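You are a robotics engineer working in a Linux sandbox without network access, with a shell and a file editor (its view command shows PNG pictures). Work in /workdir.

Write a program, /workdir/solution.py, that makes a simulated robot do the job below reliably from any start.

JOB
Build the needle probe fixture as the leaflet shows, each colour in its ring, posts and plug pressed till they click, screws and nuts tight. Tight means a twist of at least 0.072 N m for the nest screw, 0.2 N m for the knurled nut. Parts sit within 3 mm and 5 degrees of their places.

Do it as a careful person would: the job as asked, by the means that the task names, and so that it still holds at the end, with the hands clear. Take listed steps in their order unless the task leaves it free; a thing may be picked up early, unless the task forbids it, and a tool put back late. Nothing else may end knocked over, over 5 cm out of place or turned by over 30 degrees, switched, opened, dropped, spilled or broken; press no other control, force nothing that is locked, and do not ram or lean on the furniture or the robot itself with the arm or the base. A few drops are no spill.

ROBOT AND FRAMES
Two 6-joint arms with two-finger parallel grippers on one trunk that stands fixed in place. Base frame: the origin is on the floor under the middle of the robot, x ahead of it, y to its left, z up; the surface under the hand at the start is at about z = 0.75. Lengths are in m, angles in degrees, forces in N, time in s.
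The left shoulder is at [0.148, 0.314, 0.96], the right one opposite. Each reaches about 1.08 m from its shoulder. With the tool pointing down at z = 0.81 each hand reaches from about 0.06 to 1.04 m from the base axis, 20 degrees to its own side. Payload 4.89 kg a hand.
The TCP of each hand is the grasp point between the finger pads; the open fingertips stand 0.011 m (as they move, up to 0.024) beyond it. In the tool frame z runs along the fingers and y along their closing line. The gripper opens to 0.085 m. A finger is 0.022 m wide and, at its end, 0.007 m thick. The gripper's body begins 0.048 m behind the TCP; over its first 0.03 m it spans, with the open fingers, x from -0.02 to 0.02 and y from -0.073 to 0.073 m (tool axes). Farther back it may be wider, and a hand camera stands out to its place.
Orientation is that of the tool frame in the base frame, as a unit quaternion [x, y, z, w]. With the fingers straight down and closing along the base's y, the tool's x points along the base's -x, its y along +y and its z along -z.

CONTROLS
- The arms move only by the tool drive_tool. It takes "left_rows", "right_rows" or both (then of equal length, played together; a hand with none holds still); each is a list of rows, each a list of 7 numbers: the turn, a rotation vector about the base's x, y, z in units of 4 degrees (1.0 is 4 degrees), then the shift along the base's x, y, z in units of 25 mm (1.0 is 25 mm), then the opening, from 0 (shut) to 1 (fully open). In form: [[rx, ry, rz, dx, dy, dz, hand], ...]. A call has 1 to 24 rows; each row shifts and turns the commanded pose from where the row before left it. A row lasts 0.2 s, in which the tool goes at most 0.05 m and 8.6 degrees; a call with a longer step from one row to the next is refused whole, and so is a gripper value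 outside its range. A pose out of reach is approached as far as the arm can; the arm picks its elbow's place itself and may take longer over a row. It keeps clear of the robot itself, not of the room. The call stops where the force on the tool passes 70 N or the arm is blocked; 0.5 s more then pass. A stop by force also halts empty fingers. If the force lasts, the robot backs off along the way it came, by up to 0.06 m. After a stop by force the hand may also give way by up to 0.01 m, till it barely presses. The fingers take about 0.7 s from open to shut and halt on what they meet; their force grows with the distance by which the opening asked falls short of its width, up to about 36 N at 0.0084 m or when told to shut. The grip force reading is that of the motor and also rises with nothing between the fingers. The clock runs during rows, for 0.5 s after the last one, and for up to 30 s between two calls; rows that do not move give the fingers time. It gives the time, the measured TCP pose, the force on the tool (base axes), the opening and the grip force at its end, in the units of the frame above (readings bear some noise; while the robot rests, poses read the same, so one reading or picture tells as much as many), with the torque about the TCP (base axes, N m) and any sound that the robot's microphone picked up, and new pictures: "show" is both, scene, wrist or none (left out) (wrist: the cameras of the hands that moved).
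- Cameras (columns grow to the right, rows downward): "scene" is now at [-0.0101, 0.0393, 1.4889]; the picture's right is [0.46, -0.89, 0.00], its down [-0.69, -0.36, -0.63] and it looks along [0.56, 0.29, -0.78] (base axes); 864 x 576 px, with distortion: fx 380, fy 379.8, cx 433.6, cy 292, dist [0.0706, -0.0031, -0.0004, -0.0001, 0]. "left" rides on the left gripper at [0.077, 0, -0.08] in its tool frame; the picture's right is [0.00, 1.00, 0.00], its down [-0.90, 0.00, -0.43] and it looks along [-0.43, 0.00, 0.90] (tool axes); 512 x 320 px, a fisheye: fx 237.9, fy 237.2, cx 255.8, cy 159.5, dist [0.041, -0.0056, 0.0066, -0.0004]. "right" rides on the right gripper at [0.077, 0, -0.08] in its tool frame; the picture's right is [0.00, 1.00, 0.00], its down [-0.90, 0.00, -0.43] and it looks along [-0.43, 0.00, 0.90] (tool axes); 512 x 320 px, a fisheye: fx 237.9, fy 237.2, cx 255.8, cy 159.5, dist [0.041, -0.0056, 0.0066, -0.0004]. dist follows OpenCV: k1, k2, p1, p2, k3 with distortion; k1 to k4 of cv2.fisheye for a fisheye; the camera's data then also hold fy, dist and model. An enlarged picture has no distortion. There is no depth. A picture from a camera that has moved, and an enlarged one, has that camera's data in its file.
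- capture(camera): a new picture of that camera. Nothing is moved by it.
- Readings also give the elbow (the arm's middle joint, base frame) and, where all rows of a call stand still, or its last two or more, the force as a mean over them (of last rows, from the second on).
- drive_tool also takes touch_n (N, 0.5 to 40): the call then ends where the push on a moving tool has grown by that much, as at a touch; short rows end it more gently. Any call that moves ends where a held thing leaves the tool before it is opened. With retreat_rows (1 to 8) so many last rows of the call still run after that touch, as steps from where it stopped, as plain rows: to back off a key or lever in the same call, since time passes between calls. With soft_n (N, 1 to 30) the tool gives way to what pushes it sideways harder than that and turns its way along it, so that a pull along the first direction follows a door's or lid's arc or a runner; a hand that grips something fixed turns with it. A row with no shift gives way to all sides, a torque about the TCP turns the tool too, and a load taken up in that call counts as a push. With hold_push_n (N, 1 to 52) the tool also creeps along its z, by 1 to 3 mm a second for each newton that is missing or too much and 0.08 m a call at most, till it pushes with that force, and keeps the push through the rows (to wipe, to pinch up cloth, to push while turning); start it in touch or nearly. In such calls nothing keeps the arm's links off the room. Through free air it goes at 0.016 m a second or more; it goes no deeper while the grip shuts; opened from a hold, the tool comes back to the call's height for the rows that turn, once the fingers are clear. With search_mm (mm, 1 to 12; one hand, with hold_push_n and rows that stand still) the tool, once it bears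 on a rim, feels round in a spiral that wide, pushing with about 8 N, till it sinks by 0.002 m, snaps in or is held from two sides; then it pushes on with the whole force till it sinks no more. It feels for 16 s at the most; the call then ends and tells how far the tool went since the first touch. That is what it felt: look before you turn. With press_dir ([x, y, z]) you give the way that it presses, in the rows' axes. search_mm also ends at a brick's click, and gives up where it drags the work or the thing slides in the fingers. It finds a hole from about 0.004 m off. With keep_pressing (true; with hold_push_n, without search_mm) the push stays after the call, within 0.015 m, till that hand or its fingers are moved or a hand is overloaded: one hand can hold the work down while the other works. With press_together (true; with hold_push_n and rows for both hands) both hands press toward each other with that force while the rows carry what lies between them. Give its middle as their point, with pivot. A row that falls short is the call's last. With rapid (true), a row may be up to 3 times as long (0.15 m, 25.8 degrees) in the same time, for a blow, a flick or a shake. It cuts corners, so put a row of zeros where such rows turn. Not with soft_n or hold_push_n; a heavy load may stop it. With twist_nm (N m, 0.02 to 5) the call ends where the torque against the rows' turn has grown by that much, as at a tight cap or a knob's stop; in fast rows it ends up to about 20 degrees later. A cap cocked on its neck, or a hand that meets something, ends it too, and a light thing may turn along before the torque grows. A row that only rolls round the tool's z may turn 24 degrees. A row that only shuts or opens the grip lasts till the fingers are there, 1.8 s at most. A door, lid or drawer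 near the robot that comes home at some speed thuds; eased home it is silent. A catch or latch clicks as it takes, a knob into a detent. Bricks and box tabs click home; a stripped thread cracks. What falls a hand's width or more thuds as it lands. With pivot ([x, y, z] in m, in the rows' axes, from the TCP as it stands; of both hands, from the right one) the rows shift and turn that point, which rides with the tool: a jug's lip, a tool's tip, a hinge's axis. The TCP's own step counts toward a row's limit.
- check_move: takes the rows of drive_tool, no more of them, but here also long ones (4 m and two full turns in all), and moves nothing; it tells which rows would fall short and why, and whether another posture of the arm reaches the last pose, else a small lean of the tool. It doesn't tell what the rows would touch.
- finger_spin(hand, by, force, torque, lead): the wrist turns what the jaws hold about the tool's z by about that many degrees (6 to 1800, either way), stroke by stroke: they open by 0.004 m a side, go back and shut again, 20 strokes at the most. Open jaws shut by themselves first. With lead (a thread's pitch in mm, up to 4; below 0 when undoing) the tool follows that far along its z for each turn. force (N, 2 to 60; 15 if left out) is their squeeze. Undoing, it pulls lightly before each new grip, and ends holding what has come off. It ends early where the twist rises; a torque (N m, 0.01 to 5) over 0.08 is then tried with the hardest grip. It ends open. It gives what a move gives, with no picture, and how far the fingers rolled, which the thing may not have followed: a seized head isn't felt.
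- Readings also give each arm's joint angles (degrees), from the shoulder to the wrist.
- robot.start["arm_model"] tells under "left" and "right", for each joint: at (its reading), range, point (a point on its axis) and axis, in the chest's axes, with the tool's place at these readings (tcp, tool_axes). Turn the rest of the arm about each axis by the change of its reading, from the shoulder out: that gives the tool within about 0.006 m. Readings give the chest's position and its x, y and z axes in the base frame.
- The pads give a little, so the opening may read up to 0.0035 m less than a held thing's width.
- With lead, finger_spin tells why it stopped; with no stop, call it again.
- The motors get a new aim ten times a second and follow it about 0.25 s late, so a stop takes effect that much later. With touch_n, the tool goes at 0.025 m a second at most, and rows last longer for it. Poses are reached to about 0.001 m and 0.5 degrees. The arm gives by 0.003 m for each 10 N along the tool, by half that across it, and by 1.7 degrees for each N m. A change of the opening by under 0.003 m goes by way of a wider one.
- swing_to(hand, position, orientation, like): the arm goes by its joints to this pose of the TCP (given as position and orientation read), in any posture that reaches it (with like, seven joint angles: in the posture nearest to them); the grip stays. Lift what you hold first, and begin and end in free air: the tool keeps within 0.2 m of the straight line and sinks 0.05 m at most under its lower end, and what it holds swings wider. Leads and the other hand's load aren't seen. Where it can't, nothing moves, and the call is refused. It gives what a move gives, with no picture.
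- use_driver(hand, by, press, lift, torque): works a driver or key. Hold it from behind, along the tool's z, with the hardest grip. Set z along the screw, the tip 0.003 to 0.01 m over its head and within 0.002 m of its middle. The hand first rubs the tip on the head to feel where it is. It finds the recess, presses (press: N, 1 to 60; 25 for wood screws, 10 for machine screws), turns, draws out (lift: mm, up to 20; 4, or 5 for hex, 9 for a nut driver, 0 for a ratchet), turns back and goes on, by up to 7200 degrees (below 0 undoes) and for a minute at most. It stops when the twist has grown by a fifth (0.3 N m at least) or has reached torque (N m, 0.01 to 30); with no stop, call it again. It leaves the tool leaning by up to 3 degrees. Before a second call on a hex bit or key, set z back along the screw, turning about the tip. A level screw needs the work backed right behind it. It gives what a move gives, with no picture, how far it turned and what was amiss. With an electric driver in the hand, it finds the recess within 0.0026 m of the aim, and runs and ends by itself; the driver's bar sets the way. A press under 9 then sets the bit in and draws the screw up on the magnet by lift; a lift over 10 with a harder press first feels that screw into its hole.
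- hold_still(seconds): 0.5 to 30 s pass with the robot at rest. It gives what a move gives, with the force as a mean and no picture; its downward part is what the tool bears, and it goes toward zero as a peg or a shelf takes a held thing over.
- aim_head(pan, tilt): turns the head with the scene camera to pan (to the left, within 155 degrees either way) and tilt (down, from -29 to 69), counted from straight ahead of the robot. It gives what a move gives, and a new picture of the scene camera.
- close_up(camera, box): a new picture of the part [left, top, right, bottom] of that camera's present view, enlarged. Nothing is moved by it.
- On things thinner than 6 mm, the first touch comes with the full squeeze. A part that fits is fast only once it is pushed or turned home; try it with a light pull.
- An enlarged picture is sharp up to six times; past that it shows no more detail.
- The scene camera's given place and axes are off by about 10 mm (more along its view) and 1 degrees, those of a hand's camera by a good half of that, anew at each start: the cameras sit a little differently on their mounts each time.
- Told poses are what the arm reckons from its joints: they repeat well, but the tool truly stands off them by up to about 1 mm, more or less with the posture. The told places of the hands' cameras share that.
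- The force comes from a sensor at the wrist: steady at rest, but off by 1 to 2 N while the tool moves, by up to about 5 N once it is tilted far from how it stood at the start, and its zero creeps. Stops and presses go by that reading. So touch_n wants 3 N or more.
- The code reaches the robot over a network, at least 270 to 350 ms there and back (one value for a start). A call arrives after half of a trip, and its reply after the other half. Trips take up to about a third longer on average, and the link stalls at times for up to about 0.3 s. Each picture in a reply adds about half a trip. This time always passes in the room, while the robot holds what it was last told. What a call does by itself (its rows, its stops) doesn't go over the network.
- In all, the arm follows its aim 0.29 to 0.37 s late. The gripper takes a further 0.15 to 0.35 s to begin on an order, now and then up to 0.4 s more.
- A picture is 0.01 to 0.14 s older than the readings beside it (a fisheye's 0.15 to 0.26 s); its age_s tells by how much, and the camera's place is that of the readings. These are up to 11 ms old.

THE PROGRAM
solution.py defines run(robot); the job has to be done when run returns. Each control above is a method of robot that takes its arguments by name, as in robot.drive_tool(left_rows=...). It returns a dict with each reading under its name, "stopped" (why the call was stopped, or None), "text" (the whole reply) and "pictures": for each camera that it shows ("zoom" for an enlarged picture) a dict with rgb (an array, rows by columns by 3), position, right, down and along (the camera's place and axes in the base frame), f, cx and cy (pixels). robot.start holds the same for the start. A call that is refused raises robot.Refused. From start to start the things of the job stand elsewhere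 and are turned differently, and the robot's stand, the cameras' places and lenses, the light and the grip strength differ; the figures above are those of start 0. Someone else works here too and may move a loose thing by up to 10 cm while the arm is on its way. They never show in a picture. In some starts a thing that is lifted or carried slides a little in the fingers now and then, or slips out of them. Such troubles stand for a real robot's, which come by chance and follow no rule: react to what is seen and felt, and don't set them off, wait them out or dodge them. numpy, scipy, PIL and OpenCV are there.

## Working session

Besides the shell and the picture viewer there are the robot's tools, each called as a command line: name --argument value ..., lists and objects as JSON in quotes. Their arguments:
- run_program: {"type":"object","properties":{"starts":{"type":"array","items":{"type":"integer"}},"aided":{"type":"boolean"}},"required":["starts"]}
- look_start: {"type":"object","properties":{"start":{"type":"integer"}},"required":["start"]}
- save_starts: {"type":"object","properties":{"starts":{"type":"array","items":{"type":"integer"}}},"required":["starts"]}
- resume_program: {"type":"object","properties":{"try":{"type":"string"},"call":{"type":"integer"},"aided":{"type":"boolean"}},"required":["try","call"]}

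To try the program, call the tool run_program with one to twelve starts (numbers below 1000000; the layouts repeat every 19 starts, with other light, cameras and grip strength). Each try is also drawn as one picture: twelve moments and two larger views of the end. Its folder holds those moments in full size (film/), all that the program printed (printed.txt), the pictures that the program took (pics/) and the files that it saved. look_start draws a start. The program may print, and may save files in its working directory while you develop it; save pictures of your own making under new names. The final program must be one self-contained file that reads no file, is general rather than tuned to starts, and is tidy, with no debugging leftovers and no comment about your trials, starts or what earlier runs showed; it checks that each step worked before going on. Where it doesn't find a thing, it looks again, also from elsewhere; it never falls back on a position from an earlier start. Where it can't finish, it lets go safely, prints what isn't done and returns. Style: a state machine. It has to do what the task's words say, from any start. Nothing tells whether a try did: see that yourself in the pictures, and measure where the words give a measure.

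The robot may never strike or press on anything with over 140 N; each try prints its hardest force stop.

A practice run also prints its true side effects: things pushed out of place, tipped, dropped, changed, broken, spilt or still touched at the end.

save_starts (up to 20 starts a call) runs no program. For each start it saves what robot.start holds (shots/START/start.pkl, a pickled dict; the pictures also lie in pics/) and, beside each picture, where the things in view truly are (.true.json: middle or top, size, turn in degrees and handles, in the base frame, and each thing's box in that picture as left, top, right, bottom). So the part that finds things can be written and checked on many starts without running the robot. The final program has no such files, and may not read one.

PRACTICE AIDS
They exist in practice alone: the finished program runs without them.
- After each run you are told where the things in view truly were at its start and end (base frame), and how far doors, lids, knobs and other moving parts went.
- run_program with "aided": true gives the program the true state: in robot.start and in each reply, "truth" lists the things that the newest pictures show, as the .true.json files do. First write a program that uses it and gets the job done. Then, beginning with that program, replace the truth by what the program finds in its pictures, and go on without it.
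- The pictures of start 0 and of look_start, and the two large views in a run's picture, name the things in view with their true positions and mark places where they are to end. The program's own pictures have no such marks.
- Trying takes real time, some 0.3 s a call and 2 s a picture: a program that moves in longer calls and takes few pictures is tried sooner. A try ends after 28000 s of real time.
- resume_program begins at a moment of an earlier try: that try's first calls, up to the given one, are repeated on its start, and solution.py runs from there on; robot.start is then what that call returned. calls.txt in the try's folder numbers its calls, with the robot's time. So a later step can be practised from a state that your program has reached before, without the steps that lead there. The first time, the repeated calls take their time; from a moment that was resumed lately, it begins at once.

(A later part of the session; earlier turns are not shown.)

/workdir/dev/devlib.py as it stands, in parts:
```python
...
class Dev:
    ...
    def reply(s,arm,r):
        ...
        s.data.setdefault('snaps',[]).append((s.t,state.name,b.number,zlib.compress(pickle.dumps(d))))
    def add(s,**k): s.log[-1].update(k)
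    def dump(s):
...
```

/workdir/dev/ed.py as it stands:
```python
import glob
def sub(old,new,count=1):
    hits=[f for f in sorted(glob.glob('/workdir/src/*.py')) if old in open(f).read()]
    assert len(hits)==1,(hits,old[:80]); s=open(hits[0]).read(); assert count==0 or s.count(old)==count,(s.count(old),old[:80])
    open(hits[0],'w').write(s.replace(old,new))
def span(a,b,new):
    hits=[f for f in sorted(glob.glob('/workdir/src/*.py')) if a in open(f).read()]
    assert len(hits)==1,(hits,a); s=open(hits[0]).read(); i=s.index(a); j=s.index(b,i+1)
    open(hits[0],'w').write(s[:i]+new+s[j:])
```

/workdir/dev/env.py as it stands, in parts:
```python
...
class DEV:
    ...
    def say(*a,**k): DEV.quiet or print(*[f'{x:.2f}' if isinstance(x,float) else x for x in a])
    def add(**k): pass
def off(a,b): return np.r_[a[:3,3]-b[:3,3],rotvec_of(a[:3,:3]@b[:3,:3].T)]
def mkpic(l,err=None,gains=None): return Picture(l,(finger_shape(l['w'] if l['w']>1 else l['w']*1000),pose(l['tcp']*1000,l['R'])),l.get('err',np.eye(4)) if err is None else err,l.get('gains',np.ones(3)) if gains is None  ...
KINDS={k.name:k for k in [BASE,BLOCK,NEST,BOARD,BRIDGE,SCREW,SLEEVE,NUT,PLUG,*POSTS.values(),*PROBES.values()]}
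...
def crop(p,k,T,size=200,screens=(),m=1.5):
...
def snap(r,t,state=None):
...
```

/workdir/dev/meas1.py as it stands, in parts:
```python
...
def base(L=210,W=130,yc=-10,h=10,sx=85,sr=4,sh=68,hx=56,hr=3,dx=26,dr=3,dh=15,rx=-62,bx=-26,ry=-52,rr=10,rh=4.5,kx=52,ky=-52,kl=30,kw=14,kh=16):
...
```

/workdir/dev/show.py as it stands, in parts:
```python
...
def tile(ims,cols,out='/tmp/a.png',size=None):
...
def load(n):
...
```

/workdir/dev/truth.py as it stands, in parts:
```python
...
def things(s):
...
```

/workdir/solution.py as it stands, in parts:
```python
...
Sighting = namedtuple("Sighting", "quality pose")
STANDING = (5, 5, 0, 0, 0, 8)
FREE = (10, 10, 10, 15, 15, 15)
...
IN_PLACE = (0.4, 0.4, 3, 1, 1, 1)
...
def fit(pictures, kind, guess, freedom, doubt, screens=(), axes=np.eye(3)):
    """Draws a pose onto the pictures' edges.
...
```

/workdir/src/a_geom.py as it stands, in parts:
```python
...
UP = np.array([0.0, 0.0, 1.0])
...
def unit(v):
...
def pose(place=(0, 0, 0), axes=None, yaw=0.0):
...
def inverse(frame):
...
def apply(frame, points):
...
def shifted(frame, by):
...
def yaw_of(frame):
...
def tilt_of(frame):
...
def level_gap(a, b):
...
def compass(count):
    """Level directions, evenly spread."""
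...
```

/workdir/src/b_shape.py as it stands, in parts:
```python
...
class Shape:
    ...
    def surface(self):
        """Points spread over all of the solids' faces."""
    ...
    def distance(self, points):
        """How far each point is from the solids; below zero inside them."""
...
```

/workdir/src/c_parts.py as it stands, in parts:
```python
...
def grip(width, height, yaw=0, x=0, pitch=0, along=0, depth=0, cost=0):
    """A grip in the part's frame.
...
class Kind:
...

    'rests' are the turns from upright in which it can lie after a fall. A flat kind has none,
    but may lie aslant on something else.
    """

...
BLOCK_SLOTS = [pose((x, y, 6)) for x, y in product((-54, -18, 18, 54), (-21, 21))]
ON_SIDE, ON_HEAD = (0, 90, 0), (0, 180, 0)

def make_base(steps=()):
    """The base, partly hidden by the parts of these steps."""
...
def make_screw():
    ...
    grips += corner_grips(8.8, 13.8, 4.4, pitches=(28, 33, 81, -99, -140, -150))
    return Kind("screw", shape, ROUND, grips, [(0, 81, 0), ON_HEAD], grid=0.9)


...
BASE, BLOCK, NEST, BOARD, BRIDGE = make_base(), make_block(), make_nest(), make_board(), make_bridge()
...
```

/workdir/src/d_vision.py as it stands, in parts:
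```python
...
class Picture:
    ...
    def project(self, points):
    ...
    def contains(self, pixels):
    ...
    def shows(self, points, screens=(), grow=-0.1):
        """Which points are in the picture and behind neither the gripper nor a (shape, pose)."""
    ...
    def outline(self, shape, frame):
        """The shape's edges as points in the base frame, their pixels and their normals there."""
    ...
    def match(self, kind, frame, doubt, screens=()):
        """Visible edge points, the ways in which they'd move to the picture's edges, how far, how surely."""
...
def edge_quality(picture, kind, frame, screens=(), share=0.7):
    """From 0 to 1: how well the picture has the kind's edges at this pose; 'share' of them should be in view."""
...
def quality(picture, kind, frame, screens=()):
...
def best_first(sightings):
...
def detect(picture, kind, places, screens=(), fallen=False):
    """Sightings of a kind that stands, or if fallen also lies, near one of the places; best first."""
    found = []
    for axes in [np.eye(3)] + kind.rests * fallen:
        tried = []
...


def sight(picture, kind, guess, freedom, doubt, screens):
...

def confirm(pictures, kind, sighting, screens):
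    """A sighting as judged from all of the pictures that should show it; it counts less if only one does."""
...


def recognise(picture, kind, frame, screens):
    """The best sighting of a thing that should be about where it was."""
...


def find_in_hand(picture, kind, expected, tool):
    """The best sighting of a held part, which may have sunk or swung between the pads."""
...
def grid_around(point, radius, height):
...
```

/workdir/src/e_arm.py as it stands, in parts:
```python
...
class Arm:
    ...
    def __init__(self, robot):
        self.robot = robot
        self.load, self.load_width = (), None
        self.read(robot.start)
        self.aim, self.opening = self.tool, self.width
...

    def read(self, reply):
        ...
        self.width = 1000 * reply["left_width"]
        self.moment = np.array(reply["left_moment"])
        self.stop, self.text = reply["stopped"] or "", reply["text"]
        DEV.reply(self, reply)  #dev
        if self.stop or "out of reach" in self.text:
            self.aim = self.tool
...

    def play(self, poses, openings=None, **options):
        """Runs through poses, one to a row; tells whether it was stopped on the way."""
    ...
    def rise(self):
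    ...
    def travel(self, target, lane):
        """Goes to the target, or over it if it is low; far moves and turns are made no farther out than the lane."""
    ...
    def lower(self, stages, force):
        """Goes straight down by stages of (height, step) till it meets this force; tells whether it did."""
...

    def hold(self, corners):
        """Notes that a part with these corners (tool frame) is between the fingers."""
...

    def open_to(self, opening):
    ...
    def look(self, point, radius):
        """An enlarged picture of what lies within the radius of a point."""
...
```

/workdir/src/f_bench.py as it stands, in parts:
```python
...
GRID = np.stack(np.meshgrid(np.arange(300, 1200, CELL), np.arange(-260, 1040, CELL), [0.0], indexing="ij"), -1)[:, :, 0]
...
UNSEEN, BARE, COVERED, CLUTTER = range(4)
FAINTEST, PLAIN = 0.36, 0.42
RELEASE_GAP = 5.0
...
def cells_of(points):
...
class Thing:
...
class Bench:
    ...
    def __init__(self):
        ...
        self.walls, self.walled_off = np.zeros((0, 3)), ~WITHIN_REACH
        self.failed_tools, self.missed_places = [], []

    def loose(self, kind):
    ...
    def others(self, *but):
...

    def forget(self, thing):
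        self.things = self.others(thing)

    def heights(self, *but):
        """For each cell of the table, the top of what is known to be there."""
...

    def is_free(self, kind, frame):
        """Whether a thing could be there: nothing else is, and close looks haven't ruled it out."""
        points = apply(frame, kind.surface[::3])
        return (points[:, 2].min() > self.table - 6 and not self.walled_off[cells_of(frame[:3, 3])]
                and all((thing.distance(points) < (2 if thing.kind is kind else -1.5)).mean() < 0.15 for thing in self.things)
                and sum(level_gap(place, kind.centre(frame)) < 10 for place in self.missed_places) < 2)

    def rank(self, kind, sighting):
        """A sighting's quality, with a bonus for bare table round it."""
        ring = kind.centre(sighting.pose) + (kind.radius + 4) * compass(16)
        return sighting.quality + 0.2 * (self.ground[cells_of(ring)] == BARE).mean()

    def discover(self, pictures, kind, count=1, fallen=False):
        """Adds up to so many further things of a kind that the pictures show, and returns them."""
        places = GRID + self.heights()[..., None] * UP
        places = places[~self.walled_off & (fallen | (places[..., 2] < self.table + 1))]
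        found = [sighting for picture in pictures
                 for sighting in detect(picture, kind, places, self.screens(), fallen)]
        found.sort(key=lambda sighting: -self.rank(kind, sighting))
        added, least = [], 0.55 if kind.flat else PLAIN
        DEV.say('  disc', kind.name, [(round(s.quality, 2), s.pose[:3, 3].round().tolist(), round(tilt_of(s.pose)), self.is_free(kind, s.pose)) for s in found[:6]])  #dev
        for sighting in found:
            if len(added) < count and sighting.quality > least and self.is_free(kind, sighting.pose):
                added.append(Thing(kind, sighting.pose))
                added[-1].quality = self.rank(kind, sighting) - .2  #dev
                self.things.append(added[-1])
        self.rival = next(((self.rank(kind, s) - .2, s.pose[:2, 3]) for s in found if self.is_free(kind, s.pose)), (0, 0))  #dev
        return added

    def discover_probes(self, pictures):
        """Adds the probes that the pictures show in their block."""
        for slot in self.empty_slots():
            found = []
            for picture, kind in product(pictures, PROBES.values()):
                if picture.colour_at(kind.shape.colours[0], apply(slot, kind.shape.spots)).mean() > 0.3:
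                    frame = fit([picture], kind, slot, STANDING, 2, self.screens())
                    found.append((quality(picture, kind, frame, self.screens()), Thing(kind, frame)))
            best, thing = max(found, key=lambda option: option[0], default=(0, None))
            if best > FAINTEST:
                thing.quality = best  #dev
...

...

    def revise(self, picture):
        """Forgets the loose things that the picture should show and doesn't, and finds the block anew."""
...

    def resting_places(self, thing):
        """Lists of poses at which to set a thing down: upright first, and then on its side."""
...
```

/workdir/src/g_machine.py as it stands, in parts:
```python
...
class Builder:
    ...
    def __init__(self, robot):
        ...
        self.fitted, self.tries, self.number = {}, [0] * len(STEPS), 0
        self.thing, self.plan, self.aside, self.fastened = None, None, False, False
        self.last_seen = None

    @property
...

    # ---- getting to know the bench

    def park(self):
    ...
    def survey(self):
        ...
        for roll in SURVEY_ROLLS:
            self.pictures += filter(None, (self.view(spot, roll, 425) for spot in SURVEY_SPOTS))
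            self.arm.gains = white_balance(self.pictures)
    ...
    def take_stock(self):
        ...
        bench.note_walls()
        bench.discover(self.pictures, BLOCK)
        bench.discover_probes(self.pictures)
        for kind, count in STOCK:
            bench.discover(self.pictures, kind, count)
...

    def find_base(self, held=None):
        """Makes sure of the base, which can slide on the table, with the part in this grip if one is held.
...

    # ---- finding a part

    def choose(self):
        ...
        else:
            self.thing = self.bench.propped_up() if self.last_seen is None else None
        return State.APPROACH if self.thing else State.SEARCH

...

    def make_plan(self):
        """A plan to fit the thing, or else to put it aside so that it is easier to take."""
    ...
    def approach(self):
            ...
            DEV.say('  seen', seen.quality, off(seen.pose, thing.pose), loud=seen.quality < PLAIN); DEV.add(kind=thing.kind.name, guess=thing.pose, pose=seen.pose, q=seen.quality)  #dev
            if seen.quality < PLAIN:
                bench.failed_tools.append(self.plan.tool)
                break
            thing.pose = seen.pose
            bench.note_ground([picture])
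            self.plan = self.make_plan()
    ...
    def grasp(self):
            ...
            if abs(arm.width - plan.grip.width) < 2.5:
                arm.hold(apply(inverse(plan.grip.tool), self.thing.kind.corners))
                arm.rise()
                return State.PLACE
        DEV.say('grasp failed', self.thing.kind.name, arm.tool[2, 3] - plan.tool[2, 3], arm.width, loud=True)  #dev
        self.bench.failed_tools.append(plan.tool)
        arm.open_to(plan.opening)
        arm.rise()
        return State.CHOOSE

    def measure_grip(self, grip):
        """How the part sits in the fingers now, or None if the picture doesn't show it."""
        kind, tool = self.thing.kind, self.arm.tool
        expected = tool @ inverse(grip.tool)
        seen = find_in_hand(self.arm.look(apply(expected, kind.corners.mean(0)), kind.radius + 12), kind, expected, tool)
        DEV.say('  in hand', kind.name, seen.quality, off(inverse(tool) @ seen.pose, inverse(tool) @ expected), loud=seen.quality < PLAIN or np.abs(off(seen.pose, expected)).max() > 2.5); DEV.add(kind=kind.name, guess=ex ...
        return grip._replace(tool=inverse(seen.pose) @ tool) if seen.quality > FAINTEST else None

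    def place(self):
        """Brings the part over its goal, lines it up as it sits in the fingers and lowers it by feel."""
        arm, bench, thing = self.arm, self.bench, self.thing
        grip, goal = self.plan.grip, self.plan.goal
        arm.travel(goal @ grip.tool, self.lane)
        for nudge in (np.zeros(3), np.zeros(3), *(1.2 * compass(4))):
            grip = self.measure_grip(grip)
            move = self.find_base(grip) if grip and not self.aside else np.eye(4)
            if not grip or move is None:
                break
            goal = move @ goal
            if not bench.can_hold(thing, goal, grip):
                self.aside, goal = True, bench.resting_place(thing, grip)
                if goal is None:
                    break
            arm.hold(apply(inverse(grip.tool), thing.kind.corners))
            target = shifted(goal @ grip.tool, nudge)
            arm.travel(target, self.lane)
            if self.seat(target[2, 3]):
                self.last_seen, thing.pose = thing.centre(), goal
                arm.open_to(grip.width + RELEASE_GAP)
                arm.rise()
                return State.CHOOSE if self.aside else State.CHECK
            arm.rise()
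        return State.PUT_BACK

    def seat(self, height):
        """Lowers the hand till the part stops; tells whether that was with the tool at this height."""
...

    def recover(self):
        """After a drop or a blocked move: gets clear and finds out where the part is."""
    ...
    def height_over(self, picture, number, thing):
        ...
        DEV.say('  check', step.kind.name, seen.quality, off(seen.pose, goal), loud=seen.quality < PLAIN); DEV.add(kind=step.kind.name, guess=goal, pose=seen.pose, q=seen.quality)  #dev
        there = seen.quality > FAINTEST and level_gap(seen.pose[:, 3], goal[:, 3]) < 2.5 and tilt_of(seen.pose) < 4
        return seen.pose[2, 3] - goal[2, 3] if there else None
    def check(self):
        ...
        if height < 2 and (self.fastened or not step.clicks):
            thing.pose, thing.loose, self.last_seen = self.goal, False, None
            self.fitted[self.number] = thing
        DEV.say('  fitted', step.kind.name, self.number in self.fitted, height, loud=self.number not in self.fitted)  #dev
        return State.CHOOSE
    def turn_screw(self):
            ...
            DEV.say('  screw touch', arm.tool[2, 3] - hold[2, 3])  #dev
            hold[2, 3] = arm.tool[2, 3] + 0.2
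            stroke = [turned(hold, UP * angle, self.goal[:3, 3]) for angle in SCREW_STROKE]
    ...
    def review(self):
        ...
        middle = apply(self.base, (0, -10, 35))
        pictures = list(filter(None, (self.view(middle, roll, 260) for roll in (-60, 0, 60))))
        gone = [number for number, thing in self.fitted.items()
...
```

```bash
cd /workdir/dev; cat > e1.py <<'EOF'
from ed import *
# ---- parts
sub('''    'rests' are the turns from upright in which it can lie after a fall. A flat kind has none,
    but may lie aslant on something else.''','''    'rests' are the turns from upright in which it can come to rest after a fall. A flat kind has
    none, but may lie aslant on something else.''')
sub('ON_SIDE, ON_HEAD = (0, 90, 0), (0, 180, 0)','ON_SIDE, ON_HEAD, ON_FOOT = (0, 90, 0), (0, 180, 0), (0, 0, 0)')
sub('ON_HEAD]','ON_HEAD, ON_FOOT]',0)
sub('for axes in [np.eye(3)] + kind.rests * fallen:','for axes in kind.rests * fallen or [np.eye(3)]:')
# ---- arm
sub('''        self.moment = np.array(reply["left_moment"])
        self.stop, self.text = reply["stopped"] or "", reply["text"]
''','''        self.stop = reply["stopped"] or ""
        self.clicked |= "heard: snap" in reply["text"]
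''')
sub('"out of reach" in self.text','"out of reach" in reply["text"]')
sub('''        self.load, self.load_width = (), None
        self.read(robot.start)''','''        self.load, self.load_width, self.clicked = (), None, False
        self.read(robot.start)''')
sub('''    def hold(self, corners):''','''    def feel_for_hole(self):
        self.play([self.aim] * 3, hold_push_n=8, search_mm=4, press_dir=[0, 0, -1])
        self.aim = self.tool

    def hold(self, corners):''')
# ---- bench
sub('self.failed_tools, self.missed_places = [], []','self.failed_tools, self.missed_places, self.last_seen = [], [], {}')
sub('''    def forget(self, thing):
        self.things = self.others(thing)
''','''    def forget(self, thing, place):
        self.things, self.last_seen[thing.kind] = self.others(thing), place

    def settled(self, kind, frame):
        """The pose, raised out of the table if it is in it."""
        return shifted(frame, UP * max(self.table - apply(frame, kind.surface)[:, 2].min(), 0))
''')
span('    def is_free(self','    def discover_probes','''    def is_free(self, kind, frame):
        """Whether a thing could be there, as nothing else is."""
        points = apply(frame, kind.surface[::3])
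        overlaps = ((thing.distance(points) < (2 if thing.kind is kind else -1.5)).mean() for thing in self.things)
        return (points[:, 2].min() > self.table - 6 and not self.walled_off[cells_of(frame[:3, 3])]
                and all(overlap < 0.15 for overlap in overlaps))

    def rank(self, kind, sighting):
        """A sighting's quality, better with bare table round it and worse where the hand has missed."""
        centre = kind.centre(sighting.pose)
        bare = self.ground[cells_of(centre + (kind.radius + 4) * compass(16))] == BARE
        misses = sum(level_gap(place, centre) < 10 for place in self.missed_places)
        return sighting.quality + 0.2 * bare.mean() - 0.1 * misses

    def candidates(self, pictures, kind, fallen, confirmed=False):
        """Sightings of a kind where nothing is known to be, likeliest first."""
        places, screens = GRID + self.heights()[..., None] * UP, self.screens()
        places = places[~self.walled_off & (fallen | (places[..., 2] < self.table + 1))]
        found = [sighting for picture in pictures for sighting in detect(picture, kind, places, screens, fallen)
                 if sighting.quality > FAINT]
        if confirmed:
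            found = [confirm(pictures, kind, sighting, screens) for sighting in found]
        found = [sighting for sighting in found if self.is_free(kind, sighting.pose)]
        found.sort(key=lambda sighting: -self.rank(kind, sighting))
        DEV.say('  cand', kind.name, [(round(float(s.quality), 2), *kind.centre(s.pose).round().astype(int).tolist(), round(tilt_of(s.pose))) for s in found[:8]])  #dev
        return found

    def discover(self, pictures, kind, count=1, fallen=False):
        """Adds up to so many further things of a kind that the pictures show."""
        for sighting in self.candidates(pictures, kind, fallen, confirmed=fallen):
            if count and sighting.quality > (0.5 if kind.flat else PLAIN) and self.is_free(kind, sighting.pose):
                self.things.append(Thing(kind, self.settled(kind, sighting.pose)))
                self.things[-1].quality = sighting.quality  #dev
                count -= 1

''')
sub('FAINTEST, PLAIN = 0.36, 0.42','FAINT, PLAIN = 0.32, 0.4')
sub('if best > FAINTEST:','if best > FAINT:')
span('    def revise(self','    def resting_places','''    def revise(self, pictures):
        """Forgets the loose things that the pictures should show and don't, and finds the probes anew."""
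        for thing in [thing for thing in self.things if thing.loose or thing.kind is BLOCK]:
            screens, spots = self.screens(thing), apply(thing.pose, thing.kind.shape.spots)
            witnesses = [picture for picture in pictures if picture.shows(spots, screens).mean() > 0.7]
            if witnesses and all(recognise(picture, thing.kind, thing.pose, screens).quality < FAINT
                                 for picture in witnesses):
                DEV.say('  gone', thing.kind.name, loud=True)  #dev
                self.forget(thing, thing.centre())
        if all(thing.kind is not BLOCK for thing in self.things):
            self.discover(pictures, BLOCK)
        self.discover_probes(pictures)

''')
# ---- machine
sub('''        self.thing, self.plan, self.aside, self.fastened = None, None, False, False
        self.last_seen = None
''','''        self.thing, self.plan, self.grip = None, None, None
        self.aside, self.fastened = False, False
''')
sub('''    # ---- getting to know the bench
''','''    def views(self, points, rolls, distance):
        return list(filter(None, (self.view(point, roll, distance) for point, roll in product(points, rolls))))

    # ---- getting to know the bench
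''')
sub('self.pictures += filter(None, (self.view(spot, roll, 425) for spot in SURVEY_SPOTS))','self.pictures += self.views(SURVEY_SPOTS, [roll], 425)')
sub('''        bench.discover(self.pictures, BLOCK)
        bench.discover_probes(self.pictures)
''','''        bench.revise(self.pictures)
''')
span('    def find_base(self','    # ---- finding a part','''    def find_base(self):
        """Makes sure of the base, which can slide on the table; returns its move, or None if it isn't seen."""
        arm, table = self.arm, self.bench.table
        fixture, middle = make_base(STEPS[number] for number in self.fitted), BASE.centre(self.base)
        for roll in (None, *SURVEY_ROLLS):
            picture = arm.look(middle, 150) if roll is None else self.view(middle, roll, 330)
            if not picture:
                continue
            screens = [(self.thing.kind.shape, arm.tool @ inverse(self.grip.tool))] if arm.load_width else []
            starts = [self.base]
            if roll is not None:
                places = grid_around(apply(self.base, BASE.anchor), 140, table)
                starts += [pose((*seen.pose[:2, 3], table), yaw=yaw_of(seen.pose))
                           for seen in detect(picture, fixture, places, screens)]
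            frames = [fit([picture], fixture, start, STANDING, 2, screens) for start in starts]
            seen = best_first(Sighting(edge_quality(picture, fixture, frame, screens, 0.25), frame)
                              for frame in frames)[0]
            DEV.say('  base', seen.quality, off(seen.pose, self.base), loud=roll is not None or np.abs(off(seen.pose, self.base)).max() > 2); DEV.add(kind='base', guess=self.base, pose=seen.pose, q=seen.quality)  #dev
            if seen.quality > 0.5:
                return self.move_base(seen.pose)
        return None

    def move_base(self, frame):
        move, self.base = frame @ inverse(self.base), frame
        for thing in self.bench.things:
            if thing.kind is BASE or thing in self.fitted.values():
                thing.pose = move @ thing.pose
        return move

''')
span('''        else:
            self.thing = self.bench.propped_up() if self.last_seen''','    def make_plan','''        else:
            self.thing = None if self.step.kind in self.bench.last_seen else self.bench.propped_up()
        return State.APPROACH if self.thing else State.SEARCH

    def leads(self):
        """Places to look for the part: where it was last seen, then wherever on the table it seems to be."""
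        kind, bench = self.step.kind, self.bench
        yield np.r_[bench.last_seen.get(kind, self.goal[:3, 3])[:2], bench.table + 10]
        for roll in SURVEY_ROLLS:
            pictures, followed = self.views(SURVEY_SPOTS, [roll], 400), []
            bench.revise(pictures)
            yield from (thing.centre() for thing in bench.loose(kind))
            for sighting in bench.candidates(pictures, kind, fallen=True):
                place = kind.centre(sighting.pose)
                if len(followed) < 3 and all(level_gap(place, other) > 60 for other in followed):
                    followed.append(place)
                    yield place

    def search(self):
        """Follows up each lead with a closer look from three sides."""
        kind, bench = self.step.kind, self.bench
        for place in self.leads():
            pictures = self.views([place], SURVEY_ROLLS, 290)
            bench.revise(pictures)
            if not bench.loose(kind):
                bench.discover(pictures, kind, fallen=True)
            bench.note_ground(pictures)
            if bench.loose(kind):
                DEV.say('found', kind.name, bench.loose(kind)[0].centre(), tilt_of(bench.loose(kind)[0].pose), loud=True)  #dev
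                return State.CHOOSE
        bench.last_seen.pop(kind, None)
        return State.CHOOSE if bench.propped_up() else State.END

    def lose(self, place):
        self.bench.forget(self.thing, place)
        return State.CHOOSE

''')
sub('''            if seen.quality < PLAIN:
                bench.failed_tools.append(self.plan.tool)
                break
            thing.pose = seen.pose
''','''            if seen.quality < FAINT:
                bench.failed_tools.append(self.plan.tool)
                break
            thing.pose = bench.settled(thing.kind, seen.pose)
''')
sub('''                arm.hold(apply(inverse(plan.grip.tool), self.thing.kind.corners))
                arm.rise()
''','''                self.note_grip(plan.grip)
                arm.rise()
''')
span('''        self.bench.failed_tools.append(plan.tool)
        arm.open_to(plan.opening)''','    def recover(self','''        self.bench.failed_tools.append(plan.tool)
        self.bench.missed_places.append(self.thing.centre())
        arm.open_to(plan.opening)
        arm.rise()
        return self.lose(self.thing.centre())

    def note_grip(self, grip):
        self.grip = grip
        self.arm.hold(apply(inverse(grip.tool), self.thing.kind.corners))

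    def measure_grip(self):
        """Finds how the part sits in the fingers now; tells whether the picture shows that."""
        kind, tool = self.thing.kind, self.arm.tool
        expected = tool @ inverse(self.plan.grip.tool)
        picture = self.arm.look(apply(expected, kind.corners.mean(0)), np.ptp(kind.corners, axis=0).max() / 2 + 16)
        seen = find_in_hand(picture, kind, expected, tool)
        DEV.say('  in hand', kind.name, seen.quality, off(inverse(tool) @ seen.pose, inverse(tool) @ expected), loud=seen.quality < PLAIN or np.abs(off(seen.pose, expected)).max() > 2.5); DEV.add(kind=kind.name, guess=expected, pose=seen.pose, q=seen.quality)  #dev
        if seen.quality > FAINT:
            self.note_grip(self.grip._replace(tool=inverse(seen.pose) @ tool))
        return seen.quality > FAINT

    def place(self):
        """Brings the part over its goal, lines it up as it sits in the fingers and lowers it by feel."""
        arm, bench, thing, goal = self.arm, self.bench, self.thing, self.plan.goal
        arm.travel(goal @ self.grip.tool, self.lane)
        for feel in (False, True, True):
            move = self.measure_grip() and (np.eye(4) if self.aside else self.find_base())
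            if move is False or move is None:
                break
            goal = move @ goal
            if not bench.can_hold(thing, goal, self.grip):
                DEV.say('cannot hold', thing.kind.name, loud=True)  #dev
                self.aside, goal = True, bench.resting_place(thing, self.grip)
                if goal is None:
                    break
            target = goal @ self.grip.tool
            target = DEV.spoil(self, target)  #dev
            arm.travel(target, self.lane)
            if self.seat(target[2, 3], feel):
                bench.last_seen[self.step.kind], thing.pose = thing.centre(), goal
                arm.open_to(self.grip.width + RELEASE_GAP)
                arm.rise()
                return State.CHOOSE if self.aside else State.CHECK
            arm.rise()
        return State.PUT_BACK

    def seat(self, height, feel):
        """Lowers the part till it stops, if told so feeling for its hole; tells whether it can be let go there.

        'height' is where the tool is once the part is down. After each stop the hand gives way, so that
        a part that rubs in its hole goes farther the next time.
        """
        arm, step = self.arm, self.step
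        way = self.thing.kind.corners[:, 2].max() / 2 if self.aside else step.entry - step.thread
        stages = [(height + way + 4, 10), (height + way - 3, 1.5), (height + 4, 3.5), (height - 10, 1.5)]
        arm.clicked, left = False, np.inf
        while arm.lower(stages, 4 if self.aside else 6):
            before, left = left, arm.tool[2, 3] - height
            DEV.say('  seat', self.thing.kind.name, left, loud=abs(left) > 1.5 and not step.clicks)  #dev
            if feel and left > 1.5:
                arm.feel_for_hole()
                DEV.say('  felt', arm.tool[2, 3] - height, loud=True)  #dev
                feel, left = False, np.inf
            elif step.clicks and not self.aside:
                if left < way + 3:
                    arm.lower([(height - 12, 1)], 20)
                self.fastened = arm.clicked
                DEV.say('  press', self.fastened, arm.tool[2, 3] - height, loud=not self.fastened)  #dev
                return self.fastened
            elif left < 1.5 or left > before - 0.7:
                return left < (2.5 if self.aside else min(way - 1.5, 10))
        return False

    def put_back(self):
        """Sets a held part down where it was taken."""
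        arm, plan = self.arm, self.plan
        if not arm.load_width:
            return State.CHOOSE
        DEV.say('put back', self.thing.kind.name, loud=True)  #dev
        source = plan.tool @ inverse(plan.grip.tool)
        target = source @ self.grip.tool if self.bench.can_hold(self.thing, source, self.grip) else plan.tool
        arm.travel(target, self.lane)
        arm.lower([(target[2, 3] + 35, 10), (target[2, 3] - 3, 2)], 4)
        arm.open_to(plan.opening)
        arm.rise()
        self.bench.failed_tools.append(plan.tool)
        self.find_base()
        return State.CHOOSE

''')
sub('there = seen.quality > FAINTEST','there = seen.quality > PLAIN')
sub('''            thing.pose, thing.loose, self.last_seen = self.goal, False, None
            self.fitted[self.number] = thing
''','''            thing.pose, thing.loose, self.fitted[self.number] = self.goal, False, thing
            self.bench.last_seen.pop(step.kind, None)
''')
sub('pictures = list(filter(None, (self.view(middle, roll, 260) for roll in (-60, 0, 60))))','pictures = self.views([middle], (-60, 0, 60), 260)')
sub('hold[2, 3] = arm.tool[2, 3] + 0.2','hold[2, 3] = min(arm.tool[2, 3], hold[2, 3]) + 0.1')
EOF
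python3 e1.py; grep -n FAINTEST ../src/*.py; sed -i 's/    def add(s,\*\*k): s.log\[-1\].update(k)/&\n    def spoil(s,b,t): return t/' devlib.py
cat > s1.py <<'EOF'
from env import *
for r,t,ii,kind in [('18_11',1766,(88,89,90),'black probe'),('18_11',1766,(91,92,93),'black probe'),('18_11',1766,(95,96,97,98,100),'black probe'),('18_7',2434,(169,170,171),'white probe'),('18_18',880,(37,38,39),'sleeve'),('18_18',880,(42,43,44,45),'sleeve')]:
    L=load(r); b=snap(r,L[ii[0]]['t'] if r=='18_18' else t,'SEARCH'); P=[mkpic(L[i]) for i in ii]; t0=time.time()
    print(r,ii); b.bench.missed_places=[]; b.bench.revise(P); b.bench.candidates(P,KINDS[kind],True,True); print(time.time()-t0)
EOF
python3 s1.py
```

```text
18_11 (88, 89, 90)
  cand black probe [(0.51, 488, -3, 757, 95), (0.51, 488, -3, 757, 96), (0.47, 489, -3, 756, 86), (0.32, 489, -3, 755, 92), (0.32, 489, -3, 755, 92), (0.26, 709, 201, 755, 101)]
20.003657579421997
18_11 (91, 92, 93)
  cand black probe [(0.53, 489, -3, 756, 91), (0.53, 489, -3, 756, 91), (0.53, 489, -3, 756, 91), (0.33, 488, -3, 756, 85), (0.32, 488, -3, 756, 84), (0.24, 582, 128, 796, 89)]
10.191906213760376
18_11 (95, 96, 97, 98, 100)
  cand black probe [(0.37, 733, 200, 756, 98), (0.28, 813, 209, 756, 102), (0.27, 709, 199, 753, 106), (0.24, 736, 527, 756, 106), (0.24, 699, 652, 755, 87), (0.2, 705, 81, 758, 112), (0.13, 955, 164, 760, 110)]
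33.323442459106445
18_7 (169, 170, 171)
  cand white probe [(0.65, 684, 155, 793, 90), (0.65, 684, 155, 793, 90), (0.65, 684, 155, 793, 90), (0.39, 684, 156, 793, 87), (0.36, 843, 178, 761, 91), (0.25, 854, 137, 752, 80), (0.25, 867, 178, 756, 91), (0.25, 681, 291, 773, 88)]
23.975077629089355
18_18 (37, 38, 39)
  cand sleeve [(0.17, 710, 794, 757, 94), (0.2, 766, 685, 777, 80), (0.17, 768, 685, 777, 100), (0.16, 766, 688, 775, 74)]
41.207682371139526
18_18 (42, 43, 44, 45)
  cand sleeve [(0.49, 616, 436, 772, 94), (0.49, 616, 438, 772, 86), (0.25, 719, 327, 770, 83), (0.27, 690, 405, 776, 96), (0.27, 692, 405, 776, 84)]
31.73906421661377
```

```bash
cd /workdir/dev; cat > e1.py <<'EOF'
from ed import *
span('def confirm(','def recognise(','''def lopsidedness(picture, kind, frame, screens):
    """How much more of an outline is found on one side than on the other, as at some other thing's corner."""
    world, _, _, sure = picture.match(kind, frame, 0.3, screens)
    if not len(sure):
        return 0.0
    pixels = picture.project(world)
    return float(np.linalg.norm((sure - sure.mean()) @ unit(pixels - pixels.mean(0))) / len(sure))


def confirm(pictures, kind, sighting, screens):
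    """A sighting as judged from all of the pictures that should show it; it counts less if only one does."""
    spots = apply(sighting.pose, kind.shape.spots)
    witnesses = [picture for picture in pictures if picture.shows(spots, screens).mean() > 0.6]
    if len(witnesses) < 2:
        return sighting._replace(quality=0.65 * sighting.quality)

    def judged(freedom):
        frame = fit(witnesses, kind, sighting.pose, freedom, 2, screens)
        return Sighting(np.mean([quality(picture, kind, frame, screens) - lopsidedness(picture, kind, frame, screens)
                                 for picture in witnesses]), frame)

    level, free = judged(STANDING), judged(FREE)
    return level if tilt_of(level.pose) < 1 and level.quality > free.quality - 0.05 else free


''')
EOF
python3 e1.py; python3 s1.py; cat > s2.py <<'EOF'
from env import *
L=load('18_11'); b=snap('18_11',1766,'SEARCH'); P=[mkpic(L[i]) for i in (88,89,90,91,92,93)]; k=KINDS['black probe']
c=b.bench.candidates(P[:3],k,True,True)
tile([crop(p,k,c[0].pose,400,m=1.2) for p in P],3)
EOF
python3 s2.py
```

```text
18_11 (88, 89, 90)
  cand black probe [(0.41, 488, -3, 757, 96), (0.4, 488, -3, 757, 95), (0.34, 489, -3, 756, 86), (0.25, 489, -3, 755, 92), (0.25, 489, -3, 755, 92), (0.22, 709, 201, 755, 101)]
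17.238688468933105
18_11 (91, 92, 93)
  cand black probe [(0.42, 489, -3, 756, 91), (0.42, 489, -3, 756, 91), (0.42, 489, -3, 756, 91), (0.17, 488, -3, 756, 85), (0.17, 488, -3, 756, 84), (0.21, 582, 128, 796, 89)]
10.634424448013306
18_11 (95, 96, 97, 98, 100)
  cand black probe [(0.26, 733, 200, 756, 98), (0.22, 813, 209, 756, 102), (0.21, 709, 199, 753, 106), (0.21, 736, 527, 756, 106), (0.21, 699, 652, 755, 87), (0.15, 705, 81, 758, 112), (0.07, 955, 164, 760, 110)]
34.27845811843872
18_7 (169, 170, 171)
  cand white probe [(0.54, 684, 155, 793, 90), (0.54, 684, 155, 793, 90), (0.54, 684, 155, 793, 90), (0.33, 843, 178, 761, 91), (0.27, 684, 156, 793, 87), (0.22, 867, 178, 756, 91), (0.14, 854, 137, 752, 80), (0.17, 670, 291, 774, 95)]
20.127522706985474
18_18 (37, 38, 39)
  cand sleeve [(0.08, 710, 794, 757, 94), (0.17, 766, 685, 777, 80), (0.14, 768, 685, 777, 100), (0.09, 766, 688, 775, 74)]
35.05872321128845
18_18 (42, 43, 44, 45)
  cand sleeve [(0.42, 616, 436, 772, 94), (0.42, 616, 438, 772, 86), (0.19, 690, 405, 776, 96), (0.19, 692, 405, 776, 84), (0.11, 719, 327, 770, 83)]
23.626805305480957
  cand black probe [(0.41, 488, -3, 757, 96), (0.4, 488, -3, 757, 95), (0.34, 489, -3, 756, 86), (0.25, 489, -3, 755, 92), (0.25, 489, -3, 755, 92), (0.22, 709, 201, 755, 101)]
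```

View /tmp/a.png

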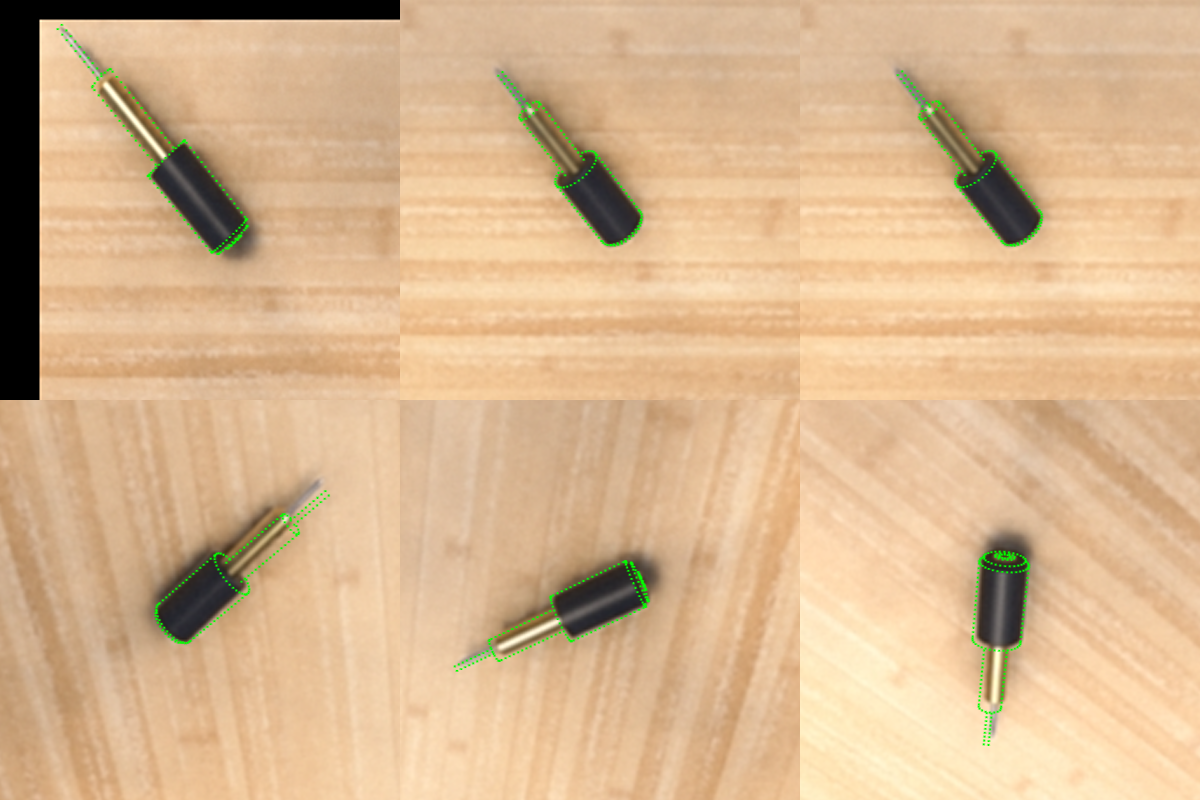

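```bash
cd /workdir/dev; cat > e1.py <<'EOF'
from ed import *
span('def lopsidedness(','def confirm(','''def borrowed(picture, kind, frame, screens):
    """The share of an outline that runs along the edges of the other things."""
    world, pixels, normals = picture.outline(kind.shape, frame)
    scale, shared = picture.scale(kind.centre(frame)), np.zeros(len(world), bool)
    for screen in screens:
        _, other_pixels, other_normals = picture.outline(*screen)
        gaps = (other_pixels - pixels[:, None]) / scale
        shared |= ((np.linalg.norm(gaps, axis=2) < 2.5) & (np.abs((gaps * normals[:, None]).sum(2)) < 0.7)
                   & (np.abs(normals @ other_normals.T) > 0.95)).any(1)
    return float((shared & picture.shows(world, screens)).mean())


''')
sub('- lopsidedness(picture, kind, frame, screens)','- borrowed(picture, kind, frame, screens) / 2')
EOF
python3 e1.py; python3 s1.py
```

```text
18_11 (88, 89, 90)
  cand black probe [(0.51, 488, -3, 757, 95), (0.51, 488, -3, 757, 96), (0.47, 489, -3, 756, 86), (0.32, 489, -3, 755, 92), (0.32, 489, -3, 755, 92), (0.22, 709, 201, 755, 101)]
21.157316207885742
18_11 (91, 92, 93)
  cand black probe [(0.53, 489, -3, 756, 91), (0.53, 489, -3, 756, 91), (0.53, 489, -3, 756, 91), (0.33, 488, -3, 756, 85), (0.32, 488, -3, 756, 84), (0.21, 582, 128, 796, 89)]
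9.931578874588013
18_11 (95, 96, 97, 98, 100)
  cand black probe [(0.37, 733, 200, 756, 98), (0.28, 813, 209, 756, 102), (0.26, 709, 199, 753, 106), (0.21, 736, 527, 756, 106), (0.2, 705, 81, 758, 112), (0.21, 699, 652, 755, 87), (0.13, 955, 164, 760, 110)]
39.53596115112305
18_7 (169, 170, 171)
  cand white probe [(0.65, 684, 155, 793, 90), (0.64, 684, 155, 793, 90), (0.64, 684, 155, 793, 90), (0.38, 684, 156, 793, 87), (0.36, 843, 178, 761, 91), (0.25, 854, 137, 752, 80), (0.22, 867, 178, 756, 91), (0.21, 681, 291, 773, 88)]
27.06739115715027
18_18 (37, 38, 39)
  cand sleeve [(0.17, 710, 794, 757, 94), (0.07, 766, 685, 777, 80), (0.04, 768, 685, 777, 100), (0.04, 766, 688, 775, 74)]
42.78460955619812
18_18 (42, 43, 44, 45)
  cand sleeve [(0.42, 616, 436, 772, 94), (0.42, 616, 438, 772, 86), (0.23, 719, 327, 770, 83), (0.11, 690, 405, 776, 96), (0.11, 692, 405, 776, 84)]
38.00805974006653
```

```bash
cd /workdir/dev; cat > s2.py <<'EOF'
from env import *
L=load('18_18'); b=snap('18_18',L[42]['t'],'SEARCH'); P=[mkpic(L[i]) for i in (42,43,44,45)]; k=KINDS['sleeve']
c=b.bench.candidates(P,k,True,True); sc=b.bench.screens()
print([(round(quality(p,k,c[0].pose,sc),2),borrowed(p,k,c[0].pose,sc),p.shows(apply(c[0].pose,k.shape.spots),sc).mean()) for p in P])
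tile([crop(p,k,c[0].pose,300,m=1.5) for p in P],4)
EOF
python3 s2.py
```

```text
  cand sleeve [(0.42, 616, 436, 772, 94), (0.42, 616, 438, 772, 86), (0.23, 719, 327, 770, 83), (0.11, 690, 405, 776, 96), (0.11, 692, 405, 776, 84)]
[(0.0, 0.0, np.float64(0.0)), (0.0, 0.0, np.float64(0.0)), (0.0, 0.0, np.float64(0.0)), (0.65, 0.7094017094017094, np.float64(1.0))]
```

View /tmp/a.png

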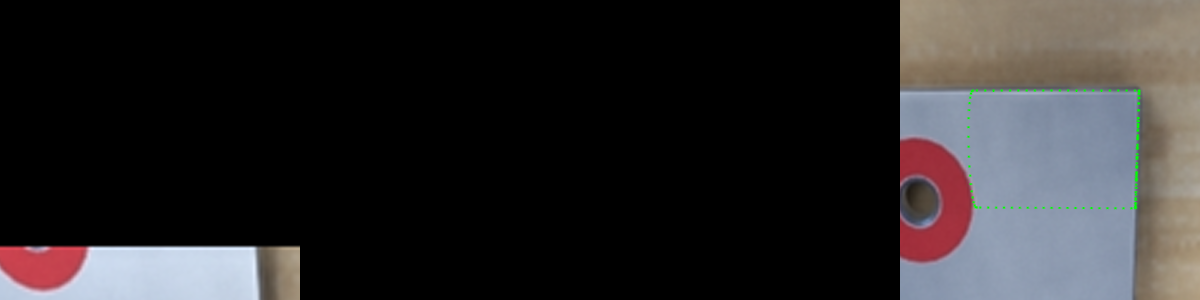

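```bash
cd /workdir/dev; cat > e1.py <<'EOF'
from ed import *
span('def confirm(','def recognise(','''def confirm(pictures, kind, frame, screens):
    """A sighting as judged from all of the pictures that should show it; it counts less if only one does."""
    spots = apply(frame, kind.shape.spots)
    witnesses = [picture for picture in pictures if picture.shows(spots, screens).mean() > 0.6]

    def judged(guess):
        marks = [quality(picture, kind, guess, screens) - borrowed(picture, kind, guess, screens) / 2
                 for picture in witnesses]
        return Sighting(sum(marks) / max(len(marks), 1.4), guess)

    if len(witnesses) < 2:
        return judged(frame)
    level, free = (judged(fit(witnesses, kind, frame, freedom, 2, screens)) for freedom in (STANDING, FREE))
    return level if tilt_of(level.pose) < 1 and level.quality > free.quality - 0.05 else free


''')
sub('def candidates(self, pictures, kind, fallen, confirmed=False)','def candidates(self, pictures, kind, fallen)')
sub('''        if confirmed:
            found = [confirm(pictures, kind, sighting, screens)''','''        if fallen:
            found = [confirm(pictures, kind, sighting.pose, screens)''')
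sub('kind, fallen, confirmed=fallen)','kind, fallen)')
EOF
python3 e1.py; sed -i 's/,True,True)/,True)/' s1.py s2.py; cat v2.py
cat > c1.py <<'EOF'
from env import *
DEV.quiet=True
# check(): present vs absent; recognise(): present
for r in ['18_3','18_7','18_11']:
    L=load(r); pres={}; absent={}; rec={}; bases=[]
    for i,l in enumerate(L):
        if not l['file']: continue
        if l['tag'][:3]=='CHE' and l.get('kind','base')!='base':
            b=snap(r,l['t']-2,'CHECK'); p=mkpic(l)
            def q(n,th):
                st=STEPS[n]; g=b.base@st.place
                return max(sight(p,st.kind,shifted(g,UP*z),IN_PLACE,1.2,b.bench.screens(th)).quality for z in np.arange(0,st.thread+3,2.))
            pres.setdefault(l['kind'],[]).append(round(q(b.number,b.thing),2))
            for n in range(b.number+1,min(b.number+5,len(STEPS))):
                if p.contains(p.project(STEPS[n].kind.centre(b.base@STEPS[n].place))) and (n==b.number+1 or b.number>8): absent.setdefault(STEPS[n].kind.name,[]).append(round(q(n,None),2))
        if l['tag'][:3]=='APP' and l['q']>.3:
            b=snap(r,l['t']-4,'APPROACH')
            if b.thing.kind.name==l['kind']: rec.setdefault(l['kind'],[]).append(round(recognise(mkpic(l),b.thing.kind,l['guess'],b.bench.screens(b.thing)).quality,2))
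        if l['tag'][:3]=='PLA' and l['kind']=='base' and L[i-2]['tag'][:3]=='APP':
            b=snap(r,l['t']-4,'PLACE'); p=mkpic(l); fx=make_base(STEPS[n] for n in b.fitted); sc=[(b.thing.kind.shape,L[i-1]['guess'])]
            bases.append((round(edge_quality(p,fx,fit([p],fx,b.base,STANDING,2,sc),sc,.25),2),round(max(edge_quality(p,fx,fit([p],fx,shifted(b.base,d),STANDING,2,sc),sc,.25) for d in 15*compass(4)),2)))
            st=STEPS[b.number]; absent.setdefault(st.kind.name,[]).append(round(max(sight(p,st.kind,shifted(b.goal,UP*z),IN_PLACE,1.2,b.bench.screens(b.thing)).quality for z in np.arange(0,st.thread+3,2.)),2))
    print(r,'\n present',pres,'\n absent',{k:max(v) for k,v in absent.items()},'\n rec',rec,'\n base',bases)
EOF
python3 c1.py
```

```text
from env import *
STOCK=((BLOCK,1),(BRIDGE,1),(NEST,1),(BOARD,1),(PLUG,1),(NUT,2),(POSTS['red'],1),(POSTS['black'],1),(SLEEVE,2),(SCREW,2))
def stock(r):
    L=load(r); D=data(r); P=[mkpic(l,D['err'],D['gains']) for l in L[:8]]
    b=Bench(); b.table=D['base'][2,3]; b.things.append(Thing(BASE,D['base'])); DEV.quiet=True; out=[]; b.note_ground(P); b.note_walls()
    for kind,n in STOCK:
        t=time.time(); A=b.discover(P,kind,n)
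        out.append(f"{kind.name} {time.time()-t:.0f}s "+' '.join(f"{a.quality:.2f}@{a.pose[0,3]:.0f},{a.pose[1,3]:.0f}"+(f",{a.pose[2,3]-b.table:.0f}y{yaw_of(a.pose):.0f}t{tilt_of(a.pose):.0f}" if kind.flat else '') for a in A)+(' MISSING' if len(A)<n else '')+(f" ({b.rival[0]:.2f}@{b.rival[1][0]:.0f},{b.rival[1][1]:.0f})" if b.rival[0]>0.25 else ''))
        if kind is BLOCK:
            b.discover_probes(P); out.append(' '.join(f'{t.kind.name[0]}{t.quality:.2f}' for t in b.things[2:]))
    t=time.time(); b.ground[:]=UNSEEN; b.note_ground(P); print(r,'; '.join(out),f'{time.time()-t:.0f}s')
    pickle.dump(dict(things=[(t.kind.name,t.pose) for t in b.things],ground=b.ground,table=b.table),open(f'/tmp/bench_{r}.pkl','wb'))
    return b,P
def bench(r):
    d=pickle.load(open(f'/tmp/bench_{r}.pkl','rb')); b=Bench(); b.table=d['table']; b.ground=d['ground']; b.things=[Thing(KINDS[n],T) for n,T in d['things']]; b.note_walls(); return b
def gmap(b):
    im=np.array([[0,0,0],[200,180,140],[120,120,160],[200,60,60]],np.uint8)[b.ground]; im[b.heights()>b.table+.1]=(60,160,255); im[cells_of(b.walls)]=(0,255,0); return im[::-1,::-1]
if __name__=='__main__':
    for r in sys.argv[1:]: stock(r)
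18_3 
 present {'nest': [0.88], 'screw': [0.74, 0.45, 0.78, 0.78], 'board': [0.85], 'sleeve': [0.75, 0.78], 'bridge': [0.86], 'nut': [0.55, 0.56, 0.52, 0.52], 'black probe': [0.66], 'green probe': [0.76, 0.68], 'red probe': [0.75, 0.73], 'yellow probe': [0.8, 0.78], 'white probe': [0.73], 'plug': [0.86], 'black post': [0.65], 'red post': [0.66]} 
 absent {'nest': 0.06, 'screw': 0.28, 'board': 0.06, 'sleeve': 0.19, 'bridge': 0.01, 'nut': 0.08, 'black probe': 0.11, 'green probe': 0.07, 'red probe': 0.07, 'yellow probe': 0.14, 'white probe': 0.1, 'black post': 0.12, 'plug': 0.0, 'red post': 0.1} 
 rec {'bridge': [0.87, 0.86], 'nest': [0.88], 'screw': [0.74, 0.73], 'board': [0.83], 'sleeve': [0.88, 0.87], 'nut': [0.43, 0.46, 0.44], 'black probe': [0.46], 'green probe': [0.73, 0.75], 'red probe': [0.74, 0.73], 'yellow probe': [0.8, 0.81], 'white probe': [0.83], 'plug': [0.82], 'black post': [0.72], 'red post': [0.74]} 
 base [(0.79, 0.42), (0.84, 0.43), (0.82, 0.46), (0.84, 0.32), (0.83, 0.38), (0.84, 0.39), (0.88, 0.53), (0.84, 0.39), (0.8, 0.35), (0.88, 0.49), (0.84, 0.46), (0.82, 0.39), (0.8, 0.41), (0.81, 0.36), (0.85, 0.43), (0.85, 0.4), (0.81, 0.36), (0.87, 0.35), (0.84, 0.37), (0.84, 0.39)]
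18_7 
 present {'nest': [0.87], 'screw': [0.69, 0.63, 0.71, 0.66], 'board': [0.84], 'sleeve': [0.75, 0.79], 'bridge': [0.87], 'nut': [0.57, 0.55, 0.54, 0.55], 'black probe': [0.66], 'green probe': [0.78, 0.75], 'red probe': [0.69, 0.74], 'yellow probe': [0.75, 0.78]} 
 absent {'nest': 0.07, 'screw': 0.21, 'board': 0.12, 'sleeve': 0.28, 'bridge': 0.01, 'nut': 0.09, 'black probe': 0.11, 'green probe': 0.11, 'red probe': 0.11, 'yellow probe': 0.12, 'white probe': 0.09, 'black post': 0.05, 'red post': 0.05} 
 rec {'nest': [0.88], 'screw': [0.62, 0.67], 'board': [0.85], 'sleeve': [0.87, 0.87, 0.86], 'bridge': [0.89, 0.89, 0.86, 0.91, 0.89], 'nut': [0.51, 0.46], 'black probe': [0.51, 0.49], 'green probe': [0.69, 0.75], 'red probe': [0.76, 0.74], 'yellow probe': [0.8, 0.8, 0.81], 'white probe': [0.8, 0.78, 0.81, 0.62, 0.63, 0.63, 0.62, 0.6]} 
 base [(0.73, 0.42), (0.88, 0.43), (0.81, 0.46), (0.84, 0.31), (0.82, 0.39), (0.82, 0.42), (0.74, 0.55), (0.53, 0.49), (0.73, 0.75), (0.88, 0.61), (0.78, 0.34), (0.84, 0.34), (0.89, 0.49), (0.8, 0.44), (0.83, 0.43), (0.81, 0.39), (0.83, 0.32), (0.87, 0.39), (0.86, 0.38), (0.87, 0.38), (0.84, 0.36), (0.82, 0.33)]
18_11 
 present {'nest': [0.88], 'screw': [0.7, 0.55, 0.65, 0.59, 0.62], 'board': [0.87], 'sleeve': [0.79, 0.71], 'bridge': [0.86], 'nut': [0.56, 0.57, 0.52, 0.58]} 
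 absent {'nest': 0.08, 'screw': 0.21, 'board': 0.13, 'sleeve': 0.16, 'bridge': 0.01, 'nut': 0.07, 'black probe': 0.07} 
 rec {'nest': [0.83], 'screw': [0.58, 0.58], 'board': [0.8], 'sleeve': [0.84, 0.86, 0.83], 'bridge': [0.85], 'nut': [0.48, 0.46], 'black probe': [0.51], 'black post': [0.49]} 
 base [(0.79, 0.3), (0.83, 0.44), (0.79, 0.43), (0.79, 0.48), (0.79, 0.37), (0.81, 0.37), (0.81, 0.4), (0.8, 0.69), (0.79, 0.32), (0.84, 0.36), (0.87, 0.48)]
```

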